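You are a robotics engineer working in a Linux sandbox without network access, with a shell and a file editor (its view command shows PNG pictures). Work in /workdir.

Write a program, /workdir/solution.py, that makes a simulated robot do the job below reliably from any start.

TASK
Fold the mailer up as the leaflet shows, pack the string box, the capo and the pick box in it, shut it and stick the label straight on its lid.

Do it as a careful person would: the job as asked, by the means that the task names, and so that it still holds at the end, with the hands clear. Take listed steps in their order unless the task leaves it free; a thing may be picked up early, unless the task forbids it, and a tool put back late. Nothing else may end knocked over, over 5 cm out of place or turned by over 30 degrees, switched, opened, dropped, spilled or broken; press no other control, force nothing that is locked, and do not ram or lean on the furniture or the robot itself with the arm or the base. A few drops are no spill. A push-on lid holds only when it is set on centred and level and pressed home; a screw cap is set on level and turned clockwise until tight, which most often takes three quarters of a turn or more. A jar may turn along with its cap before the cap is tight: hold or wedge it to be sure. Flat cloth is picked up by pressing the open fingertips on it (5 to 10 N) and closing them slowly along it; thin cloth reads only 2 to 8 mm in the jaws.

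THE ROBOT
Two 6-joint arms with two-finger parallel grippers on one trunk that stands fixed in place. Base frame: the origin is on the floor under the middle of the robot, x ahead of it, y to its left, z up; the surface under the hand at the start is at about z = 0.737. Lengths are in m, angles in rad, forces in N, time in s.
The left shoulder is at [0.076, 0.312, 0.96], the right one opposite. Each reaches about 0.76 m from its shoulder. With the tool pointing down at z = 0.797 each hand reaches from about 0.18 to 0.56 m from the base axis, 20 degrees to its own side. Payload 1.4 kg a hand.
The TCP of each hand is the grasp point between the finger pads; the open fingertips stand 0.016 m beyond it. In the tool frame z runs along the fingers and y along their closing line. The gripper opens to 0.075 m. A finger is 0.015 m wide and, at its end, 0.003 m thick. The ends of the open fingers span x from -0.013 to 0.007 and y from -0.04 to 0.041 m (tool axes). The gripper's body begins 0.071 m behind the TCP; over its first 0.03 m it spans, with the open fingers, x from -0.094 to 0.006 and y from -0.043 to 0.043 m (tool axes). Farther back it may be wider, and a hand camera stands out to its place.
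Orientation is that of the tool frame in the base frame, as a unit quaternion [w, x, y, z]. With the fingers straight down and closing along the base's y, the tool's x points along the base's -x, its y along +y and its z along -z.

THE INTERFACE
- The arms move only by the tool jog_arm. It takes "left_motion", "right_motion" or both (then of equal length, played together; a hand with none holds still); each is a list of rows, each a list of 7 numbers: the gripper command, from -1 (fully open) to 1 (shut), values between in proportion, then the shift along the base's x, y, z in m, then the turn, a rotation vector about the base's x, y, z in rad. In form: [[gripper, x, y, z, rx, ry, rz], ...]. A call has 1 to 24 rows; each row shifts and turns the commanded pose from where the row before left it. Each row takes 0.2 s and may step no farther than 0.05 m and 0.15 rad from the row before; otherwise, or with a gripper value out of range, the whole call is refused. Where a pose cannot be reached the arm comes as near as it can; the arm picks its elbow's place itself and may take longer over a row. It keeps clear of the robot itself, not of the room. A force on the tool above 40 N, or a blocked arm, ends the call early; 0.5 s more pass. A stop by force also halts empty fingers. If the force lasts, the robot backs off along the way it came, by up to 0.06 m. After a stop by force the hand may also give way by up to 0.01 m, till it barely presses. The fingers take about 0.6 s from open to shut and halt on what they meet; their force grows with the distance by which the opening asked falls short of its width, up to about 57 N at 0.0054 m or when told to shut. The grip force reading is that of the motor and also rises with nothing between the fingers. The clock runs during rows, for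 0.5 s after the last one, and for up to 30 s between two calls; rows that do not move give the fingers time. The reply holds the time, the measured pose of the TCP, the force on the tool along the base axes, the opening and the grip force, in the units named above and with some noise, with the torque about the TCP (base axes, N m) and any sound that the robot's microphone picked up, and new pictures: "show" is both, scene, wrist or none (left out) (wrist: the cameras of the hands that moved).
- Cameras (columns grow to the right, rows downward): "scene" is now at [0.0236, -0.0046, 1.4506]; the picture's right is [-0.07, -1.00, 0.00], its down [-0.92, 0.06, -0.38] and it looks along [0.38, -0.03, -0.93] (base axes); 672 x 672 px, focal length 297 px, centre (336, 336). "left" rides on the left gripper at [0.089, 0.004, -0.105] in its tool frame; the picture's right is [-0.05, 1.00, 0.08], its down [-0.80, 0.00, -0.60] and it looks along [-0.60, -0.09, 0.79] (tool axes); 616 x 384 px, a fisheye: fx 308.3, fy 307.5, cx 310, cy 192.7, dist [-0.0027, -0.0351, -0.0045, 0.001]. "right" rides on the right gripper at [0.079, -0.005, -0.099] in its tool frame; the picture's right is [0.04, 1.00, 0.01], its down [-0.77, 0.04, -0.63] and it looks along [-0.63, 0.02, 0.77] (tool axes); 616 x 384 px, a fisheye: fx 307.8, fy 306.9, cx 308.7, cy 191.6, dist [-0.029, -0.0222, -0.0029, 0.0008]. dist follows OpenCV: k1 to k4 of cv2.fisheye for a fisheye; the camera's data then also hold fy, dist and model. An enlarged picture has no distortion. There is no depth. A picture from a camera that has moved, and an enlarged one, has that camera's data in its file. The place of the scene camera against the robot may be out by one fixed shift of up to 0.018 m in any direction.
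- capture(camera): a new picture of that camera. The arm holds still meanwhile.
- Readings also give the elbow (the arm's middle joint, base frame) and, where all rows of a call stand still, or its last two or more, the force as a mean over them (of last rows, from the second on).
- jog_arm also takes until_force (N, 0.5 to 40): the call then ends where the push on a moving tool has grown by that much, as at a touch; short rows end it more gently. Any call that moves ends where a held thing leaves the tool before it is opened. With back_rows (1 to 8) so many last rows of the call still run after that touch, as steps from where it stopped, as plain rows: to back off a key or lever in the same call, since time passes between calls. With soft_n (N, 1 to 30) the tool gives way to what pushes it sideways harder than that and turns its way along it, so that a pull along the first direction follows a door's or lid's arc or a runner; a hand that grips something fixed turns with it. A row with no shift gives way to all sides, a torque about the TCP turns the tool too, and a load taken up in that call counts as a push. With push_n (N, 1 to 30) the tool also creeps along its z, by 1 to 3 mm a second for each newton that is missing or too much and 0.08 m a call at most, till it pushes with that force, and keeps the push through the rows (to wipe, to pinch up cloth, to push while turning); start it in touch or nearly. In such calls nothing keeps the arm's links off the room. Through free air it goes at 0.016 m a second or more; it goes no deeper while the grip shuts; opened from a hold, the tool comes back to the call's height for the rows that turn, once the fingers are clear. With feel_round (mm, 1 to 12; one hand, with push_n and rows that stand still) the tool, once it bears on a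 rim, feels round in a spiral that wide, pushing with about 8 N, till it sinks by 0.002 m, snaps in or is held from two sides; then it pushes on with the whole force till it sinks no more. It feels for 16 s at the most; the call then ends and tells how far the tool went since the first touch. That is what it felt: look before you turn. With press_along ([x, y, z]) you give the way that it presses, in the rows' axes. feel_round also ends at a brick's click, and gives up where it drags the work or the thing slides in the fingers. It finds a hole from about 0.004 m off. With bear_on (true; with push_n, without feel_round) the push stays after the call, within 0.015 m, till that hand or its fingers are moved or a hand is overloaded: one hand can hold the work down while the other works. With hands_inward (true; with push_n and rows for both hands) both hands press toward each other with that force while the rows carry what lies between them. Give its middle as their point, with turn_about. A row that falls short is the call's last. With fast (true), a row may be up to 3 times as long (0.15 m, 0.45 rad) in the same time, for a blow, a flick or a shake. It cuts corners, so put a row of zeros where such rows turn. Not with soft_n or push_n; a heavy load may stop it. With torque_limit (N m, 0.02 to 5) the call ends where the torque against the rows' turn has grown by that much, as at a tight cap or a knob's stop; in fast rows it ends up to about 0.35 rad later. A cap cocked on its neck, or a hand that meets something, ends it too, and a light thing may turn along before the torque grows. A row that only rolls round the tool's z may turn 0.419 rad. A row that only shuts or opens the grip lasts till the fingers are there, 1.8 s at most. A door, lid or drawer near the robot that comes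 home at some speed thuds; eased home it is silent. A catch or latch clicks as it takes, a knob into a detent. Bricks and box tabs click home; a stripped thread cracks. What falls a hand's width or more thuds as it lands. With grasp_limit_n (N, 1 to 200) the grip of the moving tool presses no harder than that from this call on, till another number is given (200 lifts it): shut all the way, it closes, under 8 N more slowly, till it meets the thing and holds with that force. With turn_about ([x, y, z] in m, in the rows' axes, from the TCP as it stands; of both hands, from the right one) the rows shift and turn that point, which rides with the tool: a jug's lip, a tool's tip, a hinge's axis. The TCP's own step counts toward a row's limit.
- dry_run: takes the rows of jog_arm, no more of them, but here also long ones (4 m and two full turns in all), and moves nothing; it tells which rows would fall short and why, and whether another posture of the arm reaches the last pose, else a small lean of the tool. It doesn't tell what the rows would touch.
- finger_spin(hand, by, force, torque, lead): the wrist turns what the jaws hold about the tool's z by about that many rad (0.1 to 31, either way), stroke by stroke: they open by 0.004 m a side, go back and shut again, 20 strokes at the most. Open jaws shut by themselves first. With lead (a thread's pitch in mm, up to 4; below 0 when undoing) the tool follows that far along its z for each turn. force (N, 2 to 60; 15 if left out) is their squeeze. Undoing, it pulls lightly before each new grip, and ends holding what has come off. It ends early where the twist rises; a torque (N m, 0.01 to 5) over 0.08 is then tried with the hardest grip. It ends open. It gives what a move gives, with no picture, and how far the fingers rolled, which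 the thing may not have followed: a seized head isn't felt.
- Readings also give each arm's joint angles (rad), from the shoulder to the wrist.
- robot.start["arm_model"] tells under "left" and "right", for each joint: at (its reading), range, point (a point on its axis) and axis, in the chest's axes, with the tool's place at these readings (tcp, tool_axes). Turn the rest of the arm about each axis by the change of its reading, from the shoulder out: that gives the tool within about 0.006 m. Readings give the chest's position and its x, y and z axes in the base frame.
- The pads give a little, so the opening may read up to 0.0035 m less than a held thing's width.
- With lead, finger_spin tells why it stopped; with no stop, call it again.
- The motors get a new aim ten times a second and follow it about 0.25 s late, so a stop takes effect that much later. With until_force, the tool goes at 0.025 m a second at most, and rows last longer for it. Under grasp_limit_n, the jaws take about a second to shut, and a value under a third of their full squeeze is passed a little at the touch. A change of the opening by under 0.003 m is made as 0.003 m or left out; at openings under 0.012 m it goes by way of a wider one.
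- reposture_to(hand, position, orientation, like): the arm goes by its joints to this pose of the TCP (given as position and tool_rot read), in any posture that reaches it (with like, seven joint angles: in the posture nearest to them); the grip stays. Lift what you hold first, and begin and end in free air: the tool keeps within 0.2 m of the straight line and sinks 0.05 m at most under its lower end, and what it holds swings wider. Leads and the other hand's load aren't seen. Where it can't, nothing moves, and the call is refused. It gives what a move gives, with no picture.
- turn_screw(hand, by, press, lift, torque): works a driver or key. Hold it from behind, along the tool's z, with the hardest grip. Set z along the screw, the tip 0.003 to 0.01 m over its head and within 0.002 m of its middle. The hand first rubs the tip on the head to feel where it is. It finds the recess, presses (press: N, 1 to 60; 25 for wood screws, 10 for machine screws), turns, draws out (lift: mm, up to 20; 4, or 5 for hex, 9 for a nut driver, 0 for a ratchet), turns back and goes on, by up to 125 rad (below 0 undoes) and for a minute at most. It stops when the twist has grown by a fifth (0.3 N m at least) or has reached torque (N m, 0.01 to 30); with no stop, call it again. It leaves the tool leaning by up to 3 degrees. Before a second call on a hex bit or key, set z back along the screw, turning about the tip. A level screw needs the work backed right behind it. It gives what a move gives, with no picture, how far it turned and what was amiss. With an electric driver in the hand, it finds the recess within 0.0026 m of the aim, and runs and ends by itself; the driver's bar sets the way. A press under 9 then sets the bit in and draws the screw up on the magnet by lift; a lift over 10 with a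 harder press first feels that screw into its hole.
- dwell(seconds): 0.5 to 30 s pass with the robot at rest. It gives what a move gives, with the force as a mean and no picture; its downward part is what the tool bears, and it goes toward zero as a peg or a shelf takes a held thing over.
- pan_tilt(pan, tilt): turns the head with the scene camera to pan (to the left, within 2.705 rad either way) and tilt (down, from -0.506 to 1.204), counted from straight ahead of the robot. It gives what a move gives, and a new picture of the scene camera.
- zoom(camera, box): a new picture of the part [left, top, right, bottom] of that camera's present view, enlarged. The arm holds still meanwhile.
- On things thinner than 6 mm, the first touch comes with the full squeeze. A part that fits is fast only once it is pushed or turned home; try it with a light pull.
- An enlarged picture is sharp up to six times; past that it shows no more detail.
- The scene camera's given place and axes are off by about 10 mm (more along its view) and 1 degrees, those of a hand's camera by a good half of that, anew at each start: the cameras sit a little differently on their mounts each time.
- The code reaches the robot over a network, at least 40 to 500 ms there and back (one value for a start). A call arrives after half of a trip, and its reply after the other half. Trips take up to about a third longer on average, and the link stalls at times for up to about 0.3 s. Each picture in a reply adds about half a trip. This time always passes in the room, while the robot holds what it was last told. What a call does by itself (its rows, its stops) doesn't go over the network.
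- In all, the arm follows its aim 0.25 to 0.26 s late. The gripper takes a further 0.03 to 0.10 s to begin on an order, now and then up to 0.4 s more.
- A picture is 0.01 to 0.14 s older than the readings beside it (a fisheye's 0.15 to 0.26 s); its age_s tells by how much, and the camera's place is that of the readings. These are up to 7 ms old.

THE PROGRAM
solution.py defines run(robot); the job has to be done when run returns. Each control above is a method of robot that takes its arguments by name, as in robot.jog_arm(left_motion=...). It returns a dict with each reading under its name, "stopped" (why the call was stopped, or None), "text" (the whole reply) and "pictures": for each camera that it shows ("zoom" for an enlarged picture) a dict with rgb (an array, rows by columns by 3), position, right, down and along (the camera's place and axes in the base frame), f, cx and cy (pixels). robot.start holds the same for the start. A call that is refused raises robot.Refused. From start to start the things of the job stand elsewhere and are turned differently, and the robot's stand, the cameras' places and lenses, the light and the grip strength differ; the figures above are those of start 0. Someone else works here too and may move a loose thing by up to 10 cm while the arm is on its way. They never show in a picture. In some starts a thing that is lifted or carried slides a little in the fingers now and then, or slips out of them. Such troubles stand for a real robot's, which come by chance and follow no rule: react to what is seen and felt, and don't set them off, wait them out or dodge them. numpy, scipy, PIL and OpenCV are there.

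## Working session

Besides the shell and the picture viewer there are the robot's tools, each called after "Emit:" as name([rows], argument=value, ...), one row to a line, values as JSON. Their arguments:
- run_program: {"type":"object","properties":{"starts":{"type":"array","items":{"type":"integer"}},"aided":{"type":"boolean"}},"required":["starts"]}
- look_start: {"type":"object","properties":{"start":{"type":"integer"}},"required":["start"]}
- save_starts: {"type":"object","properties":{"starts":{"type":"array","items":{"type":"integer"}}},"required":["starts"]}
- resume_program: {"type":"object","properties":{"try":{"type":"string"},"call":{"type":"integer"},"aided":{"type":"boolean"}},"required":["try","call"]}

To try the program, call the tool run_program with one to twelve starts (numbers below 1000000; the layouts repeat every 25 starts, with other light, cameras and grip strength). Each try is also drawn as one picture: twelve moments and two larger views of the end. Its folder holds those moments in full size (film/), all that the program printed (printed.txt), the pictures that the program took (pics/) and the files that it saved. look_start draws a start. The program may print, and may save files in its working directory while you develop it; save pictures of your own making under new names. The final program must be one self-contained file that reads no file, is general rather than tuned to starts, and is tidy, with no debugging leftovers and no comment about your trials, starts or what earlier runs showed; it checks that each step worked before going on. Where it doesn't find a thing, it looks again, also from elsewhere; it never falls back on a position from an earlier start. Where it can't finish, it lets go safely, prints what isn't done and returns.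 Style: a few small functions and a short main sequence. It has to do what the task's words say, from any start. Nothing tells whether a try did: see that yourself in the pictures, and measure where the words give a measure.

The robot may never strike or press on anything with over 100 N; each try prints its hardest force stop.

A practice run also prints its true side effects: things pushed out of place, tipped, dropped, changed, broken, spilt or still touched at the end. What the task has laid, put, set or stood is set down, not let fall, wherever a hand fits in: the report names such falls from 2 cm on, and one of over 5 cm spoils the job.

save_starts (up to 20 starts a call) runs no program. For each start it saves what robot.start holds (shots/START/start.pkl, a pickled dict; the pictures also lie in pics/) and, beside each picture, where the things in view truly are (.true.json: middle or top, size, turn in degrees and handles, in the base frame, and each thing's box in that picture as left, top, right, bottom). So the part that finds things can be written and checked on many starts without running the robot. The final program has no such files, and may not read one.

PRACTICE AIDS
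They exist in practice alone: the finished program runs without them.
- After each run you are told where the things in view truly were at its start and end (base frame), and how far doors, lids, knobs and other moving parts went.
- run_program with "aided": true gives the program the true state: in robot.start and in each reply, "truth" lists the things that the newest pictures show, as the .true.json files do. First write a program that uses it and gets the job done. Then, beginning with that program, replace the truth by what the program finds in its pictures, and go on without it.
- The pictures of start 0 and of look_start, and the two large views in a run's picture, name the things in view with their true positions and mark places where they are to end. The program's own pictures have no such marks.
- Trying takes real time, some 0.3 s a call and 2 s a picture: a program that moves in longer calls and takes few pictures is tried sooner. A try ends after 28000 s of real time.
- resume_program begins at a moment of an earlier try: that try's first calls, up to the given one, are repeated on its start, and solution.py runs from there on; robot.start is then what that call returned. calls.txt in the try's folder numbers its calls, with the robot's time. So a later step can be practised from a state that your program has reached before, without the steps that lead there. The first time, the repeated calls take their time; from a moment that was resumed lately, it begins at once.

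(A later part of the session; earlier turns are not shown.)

```bash
cd /workdir; cat src/g_hold.py
```

```text
# ---------------------------------------------------------------- holding and moving the mailer

END = {LEFT: "L", RIGHT: "R"}
PLACES = A(list(product(np.arange(0.33, 0.52, 0.02), np.arange(-0.26, 0.27, 0.02), rad(np.arange(-130, -49, 8)))))
# Places (x, y, yaw) where the arms best reach the work.
FOR_WALLS, FOR_SIDES, FOR_LID = A([0.455, -0.02, -1.34]), A([0.445, 0, -1.57]), A([0.4, 0, -1.57])


class Hinge(NamedTuple):
    """Places and tool axes about a point of a crease (mm, degrees; at 0 its panel lies along flat)."""
    point: np.ndarray
    axis: np.ndarray
    flat: np.ndarray

    def along(self, angle):
        return rot(self.axis * rad(angle)) @ self.flat

    def at(self, radius, angle, ahead=0.0):
        return self.point + (self.along(angle) * radius + self.along(angle + 90) * ahead) / 1000

    def next(self, radius, angle):
        """The crease at the far edge of this one's panel."""
        return self._replace(point=self.at(radius, angle))

    def tool(self, angle, lean, camera):
        """The hand stands out at this angle, closes across the crease, leans along it and has its camera that way."""
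        return frame(-self.along(angle) - self.axis * np.tan(rad(lean)), x=self.axis * camera)

    def pushing(self, length, angle, R, gap, overlap=0, force=0.0):
        """The pose in which one finger's pad, reaching that far over the panel's far edge, holds it at this angle."""
        z, y = R[:, 2], R[:, 1] * np.sign(np.cross(R[:, 1], R[:, 2]) @ self.axis)
        inward = z / np.linalg.norm(np.cross(z, self.axis)) if z @ self.along(angle + 90) < 0 else -self.along(angle)
        return Pose(self.at(length, angle, -CARD / 2) + inward * overlap / 1000 + y * gap / 2, R, gap, force * self.along(angle + 90))

    def turned(self, pose, angle):
        R = rot(self.axis * rad(angle))
        return pose.carried(R, self.point - R @ self.point)


def crease(rig, name, place):
    """A panel's crease as it lies now, at this u or v of the pattern."""
    parent, (u, v), (a, b), _ = PANELS[name]
    R, t = rig.world.panels()[parent]
    return Hinge(t + R @ A([place if a else u, v if a else place, CARD / 2]) / 1000, R @ [a, b, 0], R @ [-b, a, 0])


def tilted(rig, toward, tilt, camera):
    """Tool axes for a hand that leans by tilt toward a way (u, v), with its camera toward a way (u, v)."""
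    return frame(-rig.way(*toward) * np.sin(rad(tilt)) - UP * np.cos(rad(tilt)), x=rig.way(*camera))


def pressing(p, R, force):
    """Touch first and only then bear down, so that nothing slides."""
    return [Pose(p + 0.018 * UP, R), Pose(p - 0.003 * UP, R), Pose(p, R, 0.0, -force * UP)]


def pin_options(rig, spots, force, height=CARD):
    """Ways for a hand to hold the mailer down at one of these spots (dislike, u, v)."""
    return [(dislike + (tilt / 35) ** 2, Way(hold=pressing(p, R, force)))
            for dislike, u, v in spots for p in [rig.at(u, v, height)] for tilt, R in LEANS]


def side_parts(hand):
    return [name + END[hand] for name in ("outer", "top", "inner", "fear", "bear")]


def gripping(grip, borne):
    return Way(hold=[grip.back(0.06, gap=0.04), grip.back(0.03, gap=0.04), grip.moved(gap=0.028), grip, borne])


def wall_grip_options(rig, hand, force):
    """Ways to grip a finished side wall and press it down, with a twist that keeps the mailer's far end on the table too."""
    s, options = SIDE[hand], []
    for place, lean, camera in product((-24, -10), (12, 20, 26), (s, -s)):
        outer = crease(rig, "outer" + END[hand], place)
        grip = Pose(outer.at(18, 90, 3.3), outer.tool(90, s * lean, camera))
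        borne = Pose(grip.p, rot(rig.way(0, -s) * force * 0.005) @ grip.R, 0.0, -force * UP)
        options.append((abs(lean - 20) / 8 + (place + 24) / 20 + (camera != s), gripping(grip, borne)))
    return options


def front_grip_options(rig, hand):
    front = crease(rig, "front", 28 * SIDE[hand])
    return [(4 + (lean / 20) ** 2, gripping(grip, grip.moved(force=-0.5 * UP))) for lean, camera in product(range(-30, 31, 15), (1, -1))
            for grip in [Pose(front.at(28, 90), front.tool(90, lean, camera))]]


def take_hold(rig, ways):
    """Follow ways whose last two poses are the touch and the press."""
    rig.exits.update({h: way[-2::-1] for h, way in ways.items()})
    rig.move({h: way[:-2] for h, way in ways.items()}, step=0.02, grasp_limit_n=200)
    if any(np.linalg.norm(rig.miss(h)) > 0.015 for h in ways):
        raise Trouble("a hand meets something on its way in")
    rig.settle(*ways, within=0.002)
    rig.move({h: way[-2:-1] for h, way in ways.items()}, step=0.008, wait=2)
    if any(way[0].gap and not 0.001 < rig.gap(h) < 0.016 for h, way in ways.items()):
        raise Trouble("the wall is not in the fingers")
    rig.move({h: way[-1:] for h, way in ways.items()}, step=0.01)


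def draw_back(rig, hand):
    """Ease off and take a hand out of whatever it is in."""
    rig.trim[hand] = np.zeros(3)
    pose = Pose(*rig.pose(hand), min(rig.gap(hand) + 0.015, OPEN))
    options = [(dislike, [pose.back(far).moved(UP * high)])
               for dislike, far, high in ((30, 0, 0.005), (0, 0.06, 0.01), (2, 0.03, 0.04), (4, 0, 0.06), (15, 0.025, 0.005))]
    with suppress(Trouble):
        rig.move({hand: [pose] + options[rig.rate(hand, options, rig.world.card())[0].argmin()][1]}, step=0.012)


def let_go(rig):
    for _ in range(3):
        exits, rig.exits = rig.exits, {}
        with suppress(Trouble):
            if exits:
                rig.move({h: way[:1] for h, way in exits.items()}, step=0.015)
                rig.trim.update({h: np.zeros(3) for h in exits})
                rig.move(exits, step=0.015)
            return rig.park()
        for hand in HANDS:
            draw_back(rig, hand)
    raise Trouble("the arms do not get clear")


def crowding(rig, places):
    """For each of these places, the cost of the mailer coming near other things or the robot, or its floor near the table's edge."""
    now = rig.world.place()
    middles = places * LEVEL + rig.at(0, 0) * UP
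    edges = (rig.world.edges()[0][::3] - rig.at(0, 0)) @ rot(UP * (now - places)) + middles[:, None]
    room = np.minimum(rig.room(edges), edges[..., 0] - 0.12).min(1)
    return short(room, 0.025, 0.006) + short(room, 0.006, 0.0007) + short(-rig.table.distance(middles), 0.09, 0.02)


def next_stop(rig, goal):
    """A place on the least crowded way to a goal that takes only a small turn and shift."""
    now, cell = rig.world.place(), A([0.015, 0.015, 0.06])
    start = ((now - goal + np.pi) % (2 * np.pi) - np.pi) / cell
    corner = np.minimum(start, 0).round() - 6
    cells = np.stack(np.indices(np.abs(start).round().astype(int) + 13), -1) + corner
    toll = A([crowding(rig, now + (layer.reshape(-1, 3) - start) * cell) for layer in cells]).reshape(cells.shape[:3]) / 10
    rest, lengths = np.where(cells.any(-1), 1e9, 0), np.linalg.norm(np.indices((3, 3, 3)) - 1, axis=0)
    for _ in range(80):
        rest = np.minimum(rest, grey_erosion(rest, structure=-lengths) + toll)
    hop = np.linalg.norm(cells - start, axis=-1)
    near = (hop < 9.3) & ((hop > 2) | (rest == 0))
    line = map_coordinates(toll, (np.linspace(start, cells[near], 10) - corner).T, order=1).mean(1)
    return now + (cells[near][(hop[near] * (0.5 + 0.7 * line) + rest[near]).argmin()] - start) * cell


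def slide_options(rig, hand, motions):
    """Ways for a hand to press on a level panel on its own side and take that along. The fingers creep on card, so they go farther."""
    panels, middles, options = rig.world.panels(), A([turn @ rig.at(0, 0) + shift for turn, shift in motions]), []
    spots = [(0, "lid", 55, 152), (0, "lid", 55, 200)] if rig.world.angle("lid") > 80 else [
        (0, "floor", 55, 0), (0, "outer", 125, 0), (4, "inner", 186, 0), (0, "front", 70, -88), (0, "back", 70, 88), (0, "lid", 40, 150)]
    for (dislike, name, u, v), end in product(spots, HANDS):
        R, t = panels.get(name + END[end]) or panels[name]
        spot = t + R @ flat([(SIDE[end] * u, v)])[0] + UP * CARD / 2000
        track = A([turn @ spot + shift for turn, shift in motions])
        track += 0.5 * (track - track[2]) - 0.25 * (middles - middles[2])
        aside, drag = -SIDE[hand] * (motions[2][0] @ (spot - rig.at(0, 0)))[1], 4 * unit(track[-1] - spot + 1e-9) - 10 * UP
        for tilt, R in LEANS[::2] if abs(R[2, 2]) > 0.99 and aside > 0 else []:
            options.append((dislike + 5 - aside / 0.04 + (tilt / 25) ** 2, Way(
                hold=pressing(track[0], R, 10), draw=[Pose(p, R, 0.0, drag) for p in track[1:]], leave=pressing(track[-1], R, 0)[1::-1])))
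    card, (R, t) = rig.world.card(), motions[-1]
    costs = [rig.rate(hand, [(dislike, way[part]) for dislike, way in options], points)[0]
             for part, points in ((slice(3), card), (slice(-3, None), card @ R.T + t))]
    return [(cost, way) for cost, (_, way) in zip(np.max(costs, 0), options)]


def carry_options(rig, hand, motions):
    """Ways for a hand to take the mailer along by a wall that is locked."""
    grips, card = wall_grip_options(rig, hand, 0.5), rig.world.card(side_parts(hand) + ["front"])
    if rig.world.angle("outerR") > 80:
        grips += front_grip_options(rig, hand)
    costs = [rig.rate(hand, [(dislike, way.carried(R, t)) for dislike, way in grips], card @ R.T + t)[0] for R, t in motions]
    return [(cost, Way(hold=way, draw=[way[-1].carried(*m) for m in motions[1:]], leave=way.carried(*motions[-1])[-2::-1]))
            for cost, (_, way) in zip(np.max(costs, 0), grips)]


def move_mailer(rig, goal):
    """Take the mailer over the table: by a wall if it is open and has a locked one, else under both hands."""
    world = rig.world
    motions = [motion(world.place(), place) for place in np.linspace(world.place(), goal, 5)]
    if world.angle("outerL") > 80 > world.angle("lid"):
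        plans = [{h: (carry_options(rig, h, motions), [-UP])} for h in HANDS if world.angle("outer" + END[h]) > 80]
        ways = rig.best(min(plans, key=lambda plan: rig.weigh(plan)[0]))
    else:
        ways = rig.best({h: (slide_options(rig, h, motions), [-UP]) for h in HANDS})
    rig.travel({h: way[0] for h, way in ways.items()})
    check_mailer(rig)
    take_hold(rig, {h: way.hold for h, way in ways.items()})
    rig.exits = {}
    rig.move({h: way.draw for h, way in ways.items()}, step=0.008, turn=0.08)
    with suppress(Trouble):
        rig.settle(*ways, within=0.004, most=0.025)
    world.x[world.PLACE], rig.exits = goal, {h: way.leave for h, way in ways.items()}
    let_go(rig)
    look(rig)


def better_place(rig, plan, wish, least):
    """The place for the mailer, if there is one, where the hands' plans cost least and less than this."""
    world, here, goal = rig.world, rig.world.x.copy(), None
    dislikes = place_dislikes(rig, wish)
    order = dislikes.copy()
    for _ in range(30):
        k = order.argmin()
        if order[k] >= least:
            break
        world.x[world.PLACE] = PLACES[k]
        cost = dislikes[k] + rig.weigh(plan(), least=least - dislikes[k])[0]
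        least, goal = (cost, PLACES[k]) if cost < least else (least, goal)
        order += 6 * np.exp(-(((PLACES - PLACES[k]) / [0.03, 0.045, 0.2]) ** 2).sum(1))
        order[k] = np.inf
    world.x = here
    return goal


def make_room(rig, plan, wish):
    """The hands' ways for a step, after moving the mailer if they reach it much better elsewhere."""
    least, ways = rig.weigh(plan())
    for bother in (12, 25, 60):
        goal = better_place(rig, plan, wish, least - bother) if least > bother else None
        if goal is None:
            break
        shift_mailer(rig, goal)
        least, ways = rig.weigh(plan())
    if not ways:
        raise Trouble("there is no room for the arms to do it")
    return ways


def place_dislikes(rig, wish):
    """How much worse than the best each place is: crowded, far from the wished one or with the feeder in the right hand's way."""
    beside = PLACES * LEVEL + rig.at(0, 0) * UP + rot(UP * PLACES) @ [0.17, 0.12, 0.04]
    dislikes = crowding(rig, PLACES) + ((np.abs(PLACES - wish) / [0.03, 0.018, 0.14]) ** [2, 1, 2]).sum(1)
    dislikes += short(rig.obstacles["feeder"].distance(beside), 0.11, 0.025)
    return dislikes - dislikes.min()


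def shift_mailer(rig, goal):
    for _ in range(12):
        stop = next_stop(rig, goal)
        move_mailer(rig, stop)
        if np.allclose(np.sin(stop - goal), 0):
            return
    raise Trouble("the mailer does not turn")


def is_near(seen, thing):
    return seen and np.linalg.norm(seen.middle - thing.middle) < 0.012 and abs(seen.axes[:, 0] @ thing.axes[:, 1]) < 0.15


def make_sure(rig, seen, place):
    """Go on only if a thing is still seen in its place, or was found there again after the arms had hidden it."""
    if not seen and not any(np.linalg.norm(place - doubt) < 0.006 for doubt in rig.doubts):
        rig.doubts.append(place)
        raise Doubt("it is not seen where it was")


def check_mailer(rig):
    """Look past the arms whether the mailer is still in its place."""
    world, before = rig.world, rig.world.x
    world.nudge(rig.close_view(rig.at(0, 50, 30), 0.27), world.SLIDES, (16, 8, 4, 2))
    moved, world.x = np.abs(world.x - before)[world.PLACE], before
    make_sure(rig, (moved < [0.007, 0.007, 0.05]).all(), rig.at(0, 0))


def set_to(rig, wish, hand, plans):
    """Bring a hand to the beginning of its work and let the other one hold the mailer. plans gives (options, card to avoid) for each."""
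    world, other = rig.world, OTHER[hand]
    ways = make_room(rig, lambda: {h: (list(options), card) for h, (options, card) in zip((hand, other), plans())}, wish)
    planned = world.place()
    rig.travel({h: way[0] for h, way in ways.items()})
    check_mailer(rig)
    take_hold(rig, {other: ways[other].carried(*motion(planned, world.place()))})
    world.loosen(0.003, 1)
    world.see(rig.view(hand))
    return ways[hand].carried(*motion(planned, world.place()))


def persist(rig, what, step, is_done, tries=4):
    """Take a step until it is seen to be done. Both are told how often it has been taken before."""
    rig.doubts, failures = [], 0
    while failures < tries and len(rig.doubts) < 12:
        try:
            step(failures)
        except Trouble as trouble:
            print(f"{what}: {trouble}")
            failures -= isinstance(trouble, Doubt)
            for hand in set(HANDS) - set(rig.exits):
                draw_back(rig, hand)
        let_go(rig)
        if is_done(max(failures, 0)):
            return
        failures += 1
    raise Trouble(f"{what} does not work")
```

```bash
cd /workdir; pkill xargs; pkill -f mock.py; cat src/h_walls.py src/i_sides.py src/m_main.py
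```

```text
# ---------------------------------------------------------------- front and back walls

FORE = {"front": -1, "back": 1}
FINGER_EDGES = np.concatenate([np.linspace(b[k], b[k + 4], 12) for b in hand_blocks(0)[:2] for k in range(12)])


def prise_way(hinge, radius, angle, lean, camera, grip):
    """One finger's pad presses on a flat panel's cut edge and takes it up by friction."""
    R = hinge.tool(84, lean, camera)
    finger = R[:, 1] * np.sign(R[:, 1] @ hinge.flat) * 0.025 - UP * 0.006 * abs(np.sin(rad(lean)))

    def pose(r, a, height, inward=0.0, lift=0.0):
        return Pose(hinge.at(radius + r, a) + UP * (height - CARD / 2) / 1000 - finger, R, 0.05,
                    lift * hinge.along(a + 90) - inward * hinge.along(a))
    return [pose(7, 0, 22), pose(4, 0, 4), pose(4, 0, -4), pose(4, 0, -2, 0, -3.5), pose(-1, 0, -2, grip, -3.5), pose(-1, 0, 7, grip, 1)] + [
        pose(-1, angle * s, 0, grip, 1) for s in (0.3, 0.5, 0.75, 1)]


def prise(rig, hand, way):
    """Take a flat panel up by its edge; a finger that slips over the edge shoots inward and tries again."""
    inward = unit(way[4].force * LEVEL)
    for _ in range(4):
        rig.move({hand: way[:2]}, step=0.012)
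        rig.settle(hand, within=0.0012)
        rig.push(hand, way[2:4], step=0.004)
        rig.push(hand, way[4:5], step=0.004, wait=2)
        before = (rig.pose(hand)[0] - way[5].p) @ inward
        rig.push(hand, way[5:6], step=0.004)
        if (rig.pose(hand)[0] - way[5].p) @ inward < min(0.009, before + 0.004):
            rig.push(hand, way[6:], step=0.01, wait=7)
            rig.trim[hand] *= 0
            return
        rig.push(hand, [way[0].moved(inward * 0.02)], step=0.012)
    raise Trouble("a flap does not come up from the table")


def pinch(rig, hand, way, step=0.012):
    rig.move({hand: way}, step=step, wait=4, grasp_limit_n=200)
    if rig.gap(hand) < 0.001:
        raise Trouble("the fingers close on nothing")


def bear_down(rig, hand):
    """Press on till a hand is as low as it is meant to be, and give the crease time to set."""
    for _ in range(4):
        rig.trim[hand] += 1.5 * np.clip(rig.miss(hand), -0.005, 0) * UP
        rig.move({hand: [rig.goal[hand]]})
    rig.call("dwell", seconds=3)
    rig.trim[hand] *= 0


def sweeping(hinge, radius, angle, R, depth, out, force=0.0):
    """The pose in which shut fingers push a panel round its crease, reaching behind it by depth past the edge that faces out."""
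    hull = FINGER_EDGES @ R.T * 1000
    behind = hull[hull @ out < depth] @ hinge.along(angle + 90)
    return Pose(hinge.at(radius, angle, -behind.max()), R, 0.0, force * hinge.along(angle + 90))


def side_leans(rig, hand, tilts, ways):
    """Tool axes for a hand that leans toward its own side of the mailer, or by these ways round from there toward the front."""
    s = SIDE[hand]
    return A([leaning(rig.way(s * np.cos(way), -np.sin(way)), tilt, -s * roll) for tilt, way, roll in product(tilts, rad(ways), range(-80, 121, 20))])


def best_chains(leans, stages):
    """The cheapest ways to lean through the stages of a push, given each lean's cost at each, with little turning in between."""
    turning = 8 * (3 - np.einsum("aij,bij->ab", leans, leans))
    total, chains = np.zeros(len(leans)), np.zeros((len(leans), 0), int)
    for costs in stages:
        chains = np.c_[chains[(total + turning).argmin(1)], :len(leans)]
        total = (total + turning).min(1) + np.minimum(costs, 1000)
    return chains[total.argsort()[:25]]


def tip_options(rig, wall):
    """Ways to prise a left ear up, take it by its faces, tip its wall up with it and press it flat again."""
    name, f = wall[0] + "earL", FORE[wall]
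    hinge, edge, ear = crease(rig, wall, 0), crease(rig, name, 82 * f), crease(rig, name, 87 * f)
    for slant, lean, camera, lift in product((-8, 0, 8), (-24, -12, 0, 12, 24), (1, -1), (44, 54)):
        R, up = ear.tool(56, lean, camera), prise_way(edge, 57.2, 56, slant, camera, 3.5)
        under = [ear.pushing(r, 0, R, 0.07).moved(UP * h) for r, h in ((70, 0.03), (63, 0.004), (45, 0.004))]
        grip = Pose(ear.at(25, 56), R)
        top = hinge.turned(grip, lift)
        down = [Pose(rig.at(-u, f * v, w), up[0].R) for u, v, w in ((128, 58, 70), (132, 64, 30), (138, 69, 4))]
        lying = rig.world.angle(name) < 12
        yield (slant / 5) ** 2 + abs(lean) / 20 + (54 - lift) / 5, Way(
            prise=up * lying, off=[up[-1].eased(rig.way(-1, 0, 1) * 0.015)] * lying + under[:1], pinch=under[1:] + [grip],
            lift=[hinge.turned(grip, lift / 2), top], leave=[top.back(0.045, gap=0.04), down[0]], flatten=down[1:] + [down[2].moved(force=-2 * UP)])


def tip_wall(rig, wall):
    world, ear = rig.world, wall[0] + "earL"
    spots = [(abs(u - 10) / 30 + (50 - v) / 20, u, FORE[wall] * v) for u in (-10, 20, 50, 80) for v in (30, 48)]
    way = set_to(rig, FOR_WALLS, LEFT, lambda: ((tip_options(rig, wall), world.card([ear, wall, "outerL"])),
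                                                (pin_options(rig, spots, 12), world.card(**{wall: 54}))))
    if way.prise:
        prise(rig, LEFT, way.prise)
    rig.push(LEFT, way.off, step=0.015)
    pinch(rig, LEFT, way.pinch, 0.01)
    rig.move({LEFT: way.lift}, step=0.008, turn=0.08, wait=14)
    rig.move({LEFT: [way.lift[-1].moved(gap=0.04)]}, wait=1)
    rig.move({LEFT: way.leave}, step=0.025)
    rig.move({LEFT: way.flatten}, step=0.012, wait=5)
    rig.move({LEFT: way.flatten[::-1]}, step=0.015)
    world.expect(**{wall: 18, ear: 9})


def front_options(rig):
    """Ways to push the front wall up and over with one open finger."""
    angles = np.linspace(rig.world.angle("front"), 163, 11)
    for u, lean, camera, first in product((26, 45), (-30, -15, 0, 15, 30), (1, -1), (62, 72)):
        wall = crease(rig, "front", -u)
        push = [wall.pushing(55, a, wall.tool(np.interp(a, (20, 110), (first, 90)), lean, camera), 0.035, 12, 4.5 * (a > angles[0])) for a in angles]
        near = [push[0].moved(rig.way(0, -1) * 0.012 + UP * h) for h in (0.045, 0)]
        yield (lean / 25) ** 2 + (first - 62 + u - 26) / 10, Way(near=near, push=push)


def fold_front(rig):
    world = rig.world
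    spots = [(abs(u - 10) / 30 + abs(v - 10) / 20, u, v) for u in (-10, 15, 40) for v in (10, 25)]
    way = set_to(rig, FOR_WALLS, LEFT, lambda: ((front_options(rig), world.card(["front", "fearL", "fearR"])),
                                                (pin_options(rig, spots, 18), world.card(front=145))))
    rig.move({LEFT: way.near}, step=0.015)
    rig.track(LEFT, way.push)
    bear_down(rig, LEFT)
    upright = min(way.push, key=lambda pose: abs(rig.local(pose.p)[1] + 48))
    back = [pose.eased() for pose in way.push[::-1] if rig.local(pose.p)[1] >= rig.local(upright.p)[1]]
    rig.push(LEFT, back + [upright.eased(UP * 0.04)], step=0.015)
    world.expect(front=85)


def lid_raise_options(rig):
    """Ways to take the lid, and the back wall with it, up by a finger behind its wing."""
    start, table = rig.world.angle("back"), rig.at(0, 0, 3)[2]
    for near, far, tilt, first in product((-0.6, -0.35, -0.1), (-0.1, 0.1), (60, 70), (54, 64)):
        push = []
        for angle in (start - 3, *np.linspace(start + 10, 106, 6)):
            toward, lean, u, radius, force = (np.interp(angle, (start, 45, 70, 100), values) for values in (
                (near, near / 2, far, far), (first, 80, 75, tilt), (113, 110, 103, 96), (130, 130, 125, 120), (0, 2, 2, 2)))
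            pose = sweeping(crease(rig, "back", -u), radius, angle, tilted(rig, (-1, toward), lean, (0, -1)), 133 - u, rig.way(-1, 0), force)
            push.append(pose.moved(UP * max(0, table - pose.p[2])))
        yield (64 - first) / 5 - 2 * near - 4 * far, Way(
            near=[push[0].moved(rig.way(-1, 0, 0.8) * 0.06), push[0].moved(rig.way(-1, 0, 0.2) * 0.03), push[0]], push=push[1:],
            leave=[push[-2].eased(), push[-4].eased(), push[-4].eased(rig.way(-1, 0) * 0.055)])


def raise_lid(rig):
    world = rig.world
    spots = [((u / 35) ** 2 + abs(v - 10) / 20, u, v) for u in (20, 55, 85, 130) for v in (10, -15)]
    way = set_to(rig, FOR_WALLS, LEFT, lambda: ((lid_raise_options(rig), world.card(["back", "lid", "tuck", "wingL", "bearL"])),
                                                (pin_options(rig, spots, 20), world.card(back=106))))
    rig.move({LEFT: way.near}, step=0.015)
    rig.move({LEFT: way.push}, step=0.015, wait=18)
    rig.move({LEFT: way.leave}, step=0.025)
    world.expect(back=55)


def lid_over_options(rig):
    """Ways to lay the standing lid over the floor, by a finger that slides from behind its tuck flap down to the wall, and to let it up again."""
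    start, out, leans = rig.world.angle("back"), rig.way(-1, 0), side_leans(rig, LEFT, range(10, 81, 10), range(-45, 46, 15))
    stages = [(start - 5, 190, 56), ((start + 80) / 2, 190, 56), (90, 185, 56), (103, 170, 56), (113, 145, 56), (121, 115, 54), (127, 85, 50),
              (132, 60, 45), (141, 58, 45), (150, 58, 45), (160, 58, 45), (125, 62, 50), (112, 105, 56), (98, 150, 56), (78, 185, 56)]
    poses = [[sweeping(wall, radius, angle, R, 27, out, 1.5 * angle / radius * (k > 0)) for R in leans]
             for k, (angle, radius, u) in enumerate(stages) for wall in [crease(rig, "back", -u)]]
    costs = A([rig.rate(LEFT, [(0, [pose]) for pose in stage], rig.world.card(stages=1, back=angle, lid=3))[0] for stage, (angle, _, _) in zip(poses, stages)])
    for chain in best_chains(leans, costs):
        way = [stage[k] for stage, k in zip(poses, chain)]
        yield costs[range(len(chain)), chain].mean(), Way(
            near=[way[0].moved(out * 0.05), way[0]], push=way[1:3], press=way[3:11],
            leave=[pose.eased() for pose in way[9:7:-1] + way[11:]] + [way[-1].eased(out * 0.05)])


def lay_lid_over(rig):
    world = rig.world
    spots = [(abs(u - 186) / 15 + abs(v) / 20, u, v) for u in (175, 186, 200) for v in (0, -25)]
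    way = set_to(rig, FOR_WALLS, LEFT, lambda: ((lid_over_options(rig), world.card(["back", "lid", "tuck", "wingL", "wingR", "bearL", "bearR"])),
                                                (pin_options(rig, spots, 24), world.card(back=156))))
    rig.move({LEFT: way.near}, step=0.015)
    rig.move({LEFT: way.push}, step=0.02)
    rig.track(LEFT, way.press)
    bear_down(rig, LEFT)
    rig.push(LEFT, way.leave, step=0.02)
    world.expect(back=88)


def raise_wall(rig, wall, least):
    """Card springs back, so a wall is folded nearly flat over the floor to stay upright."""
    def step(_):
        if rig.world.angle(wall) < 10:
            tip_wall(rig, wall)
        elif wall == "front":
            fold_front(rig)
        elif rig.world.angle(wall) < 40:
            raise_lid(rig)
        else:
            lay_lid_over(rig)

    def stands(tries):
        look(rig, {wall: np.arange(0, 106, 1.5)}, {wall[0] + "earL": range(0, 50, 4)})
        return rig.world.angle(wall) > least - 1.5 * tries
    if rig.world.angle(wall) < least:
        persist(rig, f"raising the {wall} wall", step, stands, 8)
# ---------------------------------------------------------------- ears and side walls

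def ear_options(rig, hand, wall, peak):
    """Ways to push an ear of a standing wall round with the shut fingertips, low down so that the wall is not bent back."""
    name, leans = wall[0] + "ear" + END[hand], side_leans(rig, hand, range(8, 65, 8), range(-60, 121, 20))
    ear, upward, card = crease(rig, name, 72 * FORE[wall]), crease(rig, wall, 0).along(rig.world.angle(wall)), rig.world.card([name], **{wall: 92})
    stages = []
    for k, angle in enumerate(np.linspace(rig.world.angle(name) - 16, peak, 14)):
        overhang = (ear.along(angle + 90) @ leans @ FINGER_EDGES[FINGER_EDGES[:, 2] > -0.045].T).max(1)
        dislikes = 2 * (1 + leans[:, 2, 2]) + short(-overhang, -0.006, 0.003 if angle > 140 else 0.007)
        stages.append([(dislike, [pose.back(0.06), pose.back(0.03)] * (k == 0) + [pose])
                       for dislike, R in zip(dislikes, leans) for pose in [sweeping(ear, 43, angle, R, 35, upward)]])
    for chain in best_chains(leans, [rig.rate(hand, stage, card)[0] for stage in stages]):
        dislikes, pushes = zip(*[stage[k] for stage, k in zip(stages, chain)])
        push = sum(pushes, [])
        yield sum(dislikes) / 4, Way(push=push, leave=[pose.moved(UP * 0.005) for pose in push[-2:-5:-1]] + [push[-4].back(0.06)])


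def hold_for_side(rig, hand, force):
    """The plan by which the other hand holds the mailer while this one works at its side."""
    other = OTHER[hand]
    if rig.world.angle("outer" + END[other]) > 80:
        return wall_grip_options(rig, other, 22), rig.world.card(side_parts(other))
    return pin_options(rig, [(abs(u - 40) / 30, SIDE[other] * u, -4) for u in (25, 40, 58)], force), rig.world.card(lid=rig.world.angle("lid") + 8)


def fold_ear(rig, hand, wall):
    world, ear = rig.world, wall[0] + "ear" + END[hand]

    def step(tries):
        way = set_to(rig, FOR_SIDES, hand, lambda: ((ear_options(rig, hand, wall, 170 + 4 * tries), world.card([ear])), hold_for_side(rig, hand, 16)))
        rig.move({hand: way.push}, step=0.015, wait=10 + 10 * tries)
        rig.move({hand: way.leave}, step=0.02)
        world.expect(**{ear: 90})

    def is_in(tries):
        look(rig, {ear: range(-30, 121, 3)})
        return world.angle(ear) > 82 - 3 * tries
    persist(rig, f"folding the {hand} {wall} ear in", step, is_in)


def side_lift_options(rig, hand):
    """Ways to prise a side flap up, bend its inner wall over, take that by the faces and lift the outer wall with it."""
    s, outer = SIDE[hand], crease(rig, "outer" + END[hand], -8)
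    lying = rig.world.angle("top" + END[hand]) < 20
    for slant, lean, camera in product((-8, 0, 8), (0, 12, 24, 32), (s, -s)):
        def held(angle, direction, radius=25, gap=0.0, force=0.0):
            return Pose(outer.next(55, angle).at(radius, direction), outer.tool(direction, s * lean, camera), gap, force * outer.along(angle + 90))

        def behind(direction, radius=59.6, overlap=16, angle=0, gap=0.0, force=0.0):
            return outer.next(55, angle).pushing(radius, direction, outer.tool(72, s * lean, camera), gap, overlap, force)
        up = prise_way(outer, 114.6, 20, slant, camera, 11)[:6] + [
            prise_way(outer.next(55, 7), 59.6, a, np.interp(a, (20, 80), (slant, s * lean)), camera, grip)[-1]
            for a, grip in ((10, 9), (30, 7), (48, 5.5), (65, 4.5), (80, 3.5), (93, 2.5))]
        yield (slant / 5) ** 2 + lean / 20, Way(
            prise=up * lying, under=[behind(75, 82, 0, gap=0.05), behind(55, 82, 0), behind(30, 82, 0), behind(8, 69, 0)],
            bend=[behind(a, angle=lift, force=1.8) for a, lift in ((45, 7), (75, 7), (100, 6), (120, 4), (140, 1), (155, 0), (168, 0))],
            over=[behind(a) for a in (150, 120, 90, 60)] + [held(0, 80, 80), held(0, 88, 75, 0.06), held(0, 88, gap=0.06)], pinch=[held(0, 88)],
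            lift=[held(20, 94, force=4.5), held(42, 98, force=4.5), held(62, 102, force=4)],
            leave=[held(34, 100), held(30, 100, gap=0.04), held(30, 92, 75, OPEN)])


def lift_side(rig, hand):
    world, flap = rig.world, side_parts(hand)[:3]
    way = set_to(rig, FOR_SIDES, hand, lambda: ((side_lift_options(rig, hand), world.card(flap)), hold_for_side(rig, hand, 18)))
    if way.prise:
        prise(rig, hand, way.prise)
    rig.push(hand, way.under, step=0.02)
    rig.push(hand, way.bend, step=0.012, wait=18)
    rig.push(hand, way.over, step=0.02)
    pinch(rig, hand, way.pinch)
    rig.push(hand, way.lift, step=0.01, wait=16)
    rig.push(hand, way.leave, step=0.012)
    world.expect(**dict(zip(flap, (28, 66, 0))))


def side_roll_options(rig, hand):
    """Ways to stand a side wall up with one finger, tip its inner wall over with the other and squeeze it home."""
    s, start = SIDE[hand], rig.world.angle("outer" + END[hand])
    for place, lean, camera in product((-6, -16), (12, 20, 28), (s, -s)):
        outer = crease(rig, "outer" + END[hand], place)

        def fork(angle, tool, gap=OPEN, overlap=12, force=3.5, length=56):
            return outer.pushing(length, angle, outer.tool(tool, s * lean, camera), max(gap, 0.0094), overlap, force).moved(gap=gap)
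        yield (lean / 25) ** 2 - (place + 6) / 20, Way(
            near=[fork(start, 85, OPEN, -30, 0, 75), fork(start - 6, 65, OPEN, -15, 0, 66), fork(start - 10, 55, OPEN, 8, 0)],
            stand=[fork(35, 52), fork(55, 46), fork(72, 40), fork(85, 36)],
            roll=[fork(*pose, 2.5) for pose in ((84, 36, 0.04, 12), (84, 55, 0.04, 13), (84, 72, 0.04, 16), (85, 84, 0.044, 22),
                                                (86, 90, 0.044, 32), (87, 90, 0.04, 42))],
            home=[fork(88, 90, 0, 42, 1), fork(90, 93, 0, 50, 0)],
            leave=[fork(90, 90, gap, overlap, 0).moved(outer.flat * out) for gap, overlap, out in (
                (0.03, 48, 0.008), (0.04, 20, 0.015), (0.07, -20, 0.035), (0.07, -70, 0.035))])


def roll_in(rig, hand, way):
    """Tip the inner wall over into the mailer. If it comes to lie on the ears, let these spring back and do it again."""
    for _ in range(4):
        rig.move({hand: way}, step=0.008, wait=2)
        if rig.miss(hand)[2] > -0.028:
            return
        rig.move({hand: way[::-1]}, step=0.012)
    raise Trouble("the inner wall does not go in over the ears")


def press_home(rig, hand, squeeze, deep):
    """Work the inner wall in over the ears, then stroke it down till its tabs click into the floor."""
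    hold = rig.goal[OTHER[hand]]
    for _ in range(8):
        rig.trim[hand] = np.clip(rig.trim[hand] + rig.miss(hand), -0.012, 0) * UP
        rig.move({hand: [rig.goal[hand]], OTHER[hand]: [hold.moved(force=0.6 * hold.force * UP)]}, wait=1)
        rig.move({hand: [squeeze]}, step=0.008, wait=4, grasp_limit_n=200)
        gap = rig.gap(hand)
        if gap < 0.012:
            rig.trim[hand] *= 0
            rig.move({hand: [squeeze, deep.moved(force=-18 * UP)]}, step=0.012, wait=4, grasp_limit_n=22)
            rig.move({hand: [deep]}, step=0.015)
            if rig.heard("click"):
                return
        rig.move({hand: [squeeze.moved(gap=min(gap + 0.016, OPEN))]}, step=0.008, wait=1, grasp_limit_n=200)


def roll_side(rig, hand):
    """Roll a side wall up, unless it stands already, and lock it."""
    world, flap = rig.world, side_parts(hand)
    way = set_to(rig, FOR_SIDES, hand, lambda: ((side_roll_options(rig, hand), world.card(flap)), hold_for_side(rig, hand, 18)))
    rig.sounds = ""
    if world.angle(flap[0]) > 80:
        rig.move({hand: way.leave[2:0:-1] + [way.home[0].moved(gap=0.04)]}, step=0.015)
    else:
        rig.move({hand: way.near}, step=0.02)
        rig.track(hand, way.stand)
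        rig.trim[hand] *= 0
        roll_in(rig, hand, way.roll)
    world.expect(**dict(zip(flap, (90, 84, 96))))
    press_home(rig, hand, *way.home)
    rig.trim[hand] *= 0
    rig.move({hand: way.leave[:1]}, wait=3, grasp_limit_n=200)
    rig.move({hand: way.leave}, step=0.02)


def fold_side(rig, hand):
    world = rig.world
    outer, top, inner = side_parts(hand)[:3]

    def step(_):
        bent = world.angle(outer) > 80 or world.angle(outer) > 15 and world.angle(top) + world.angle(inner) > 45
        (roll_side if bent else lift_side)(rig, hand)

    def is_locked(_):
        look(rig, {outer: range(0, 96, 5), top: range(0, 91, 6), inner: (0, 96)})
        return world.angle(outer) > 80 and rig.heard("click")
    persist(rig, f"folding the {hand} side wall", step, is_locked, 9)
    world.fix(front=89, back=89, **{outer: 90, top: 84, inner: 96, "fear" + END[hand]: 90, "bear" + END[hand]: 90})
# ---------------------------------------------------------------- the job

def square_up(rig, wish, within):
    """Bring the mailer, if need be, this near (x, y, yaw) to the best place for what comes next."""
    goal = PLACES[place_dislikes(rig, wish).argmin()]

    def is_square(tries):
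        look(rig)
        return (np.cos(rig.world.place() - goal) > np.cos(A(within) * (1 + tries / 2))).all()
    if not is_square(0):
        persist(rig, "squaring the mailer up", lambda _: shift_mailer(rig, goal), is_square)


def steps():
    yield "finding the things", get_bearings
    yield "turning the blank", partial(square_up, wish=FOR_WALLS, within=(1, 1, 0.52))
    yield "lifting the back wall", partial(raise_wall, wall="back", least=44)
    for wall in FORE:
        yield f"raising the {wall} wall", partial(raise_wall, wall=wall, least=83)
    yield "squaring the mailer up", partial(square_up, wish=FOR_SIDES, within=(0.025, 0.035, 0.11))
    for wall in FORE:
        yield f"keeping the {wall} wall up", partial(raise_wall, wall=wall, least=77)
    for hand, wall in product(HANDS, FORE):
        yield f"folding the {hand} {wall} ear in", partial(fold_ear, hand=hand, wall=wall)
    for hand in HANDS:
        yield f"folding the {hand} side wall", partial(fold_side, hand=hand)
    yield "packing the string box, the capo and the pick box", pack
    yield "squaring the mailer up again", partial(square_up, wish=FOR_LID, within=(0.06, 0.06, 0.25))
    yield "shutting the lid", shut_lid
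    yield "sticking the label on", label_lid


def run(robot):
    rig, to_do = Rig(robot), list(steps())
    try:
        while to_do:
            to_do[0][1](rig)
            del to_do[0]
    except (Trouble, robot.Refused) as trouble:
        with suppress(Trouble, robot.Refused):
            let_go(rig)
        print(f"Stopped: {trouble}. Not done: {', '.join(what for what, _ in to_do)}.")
```

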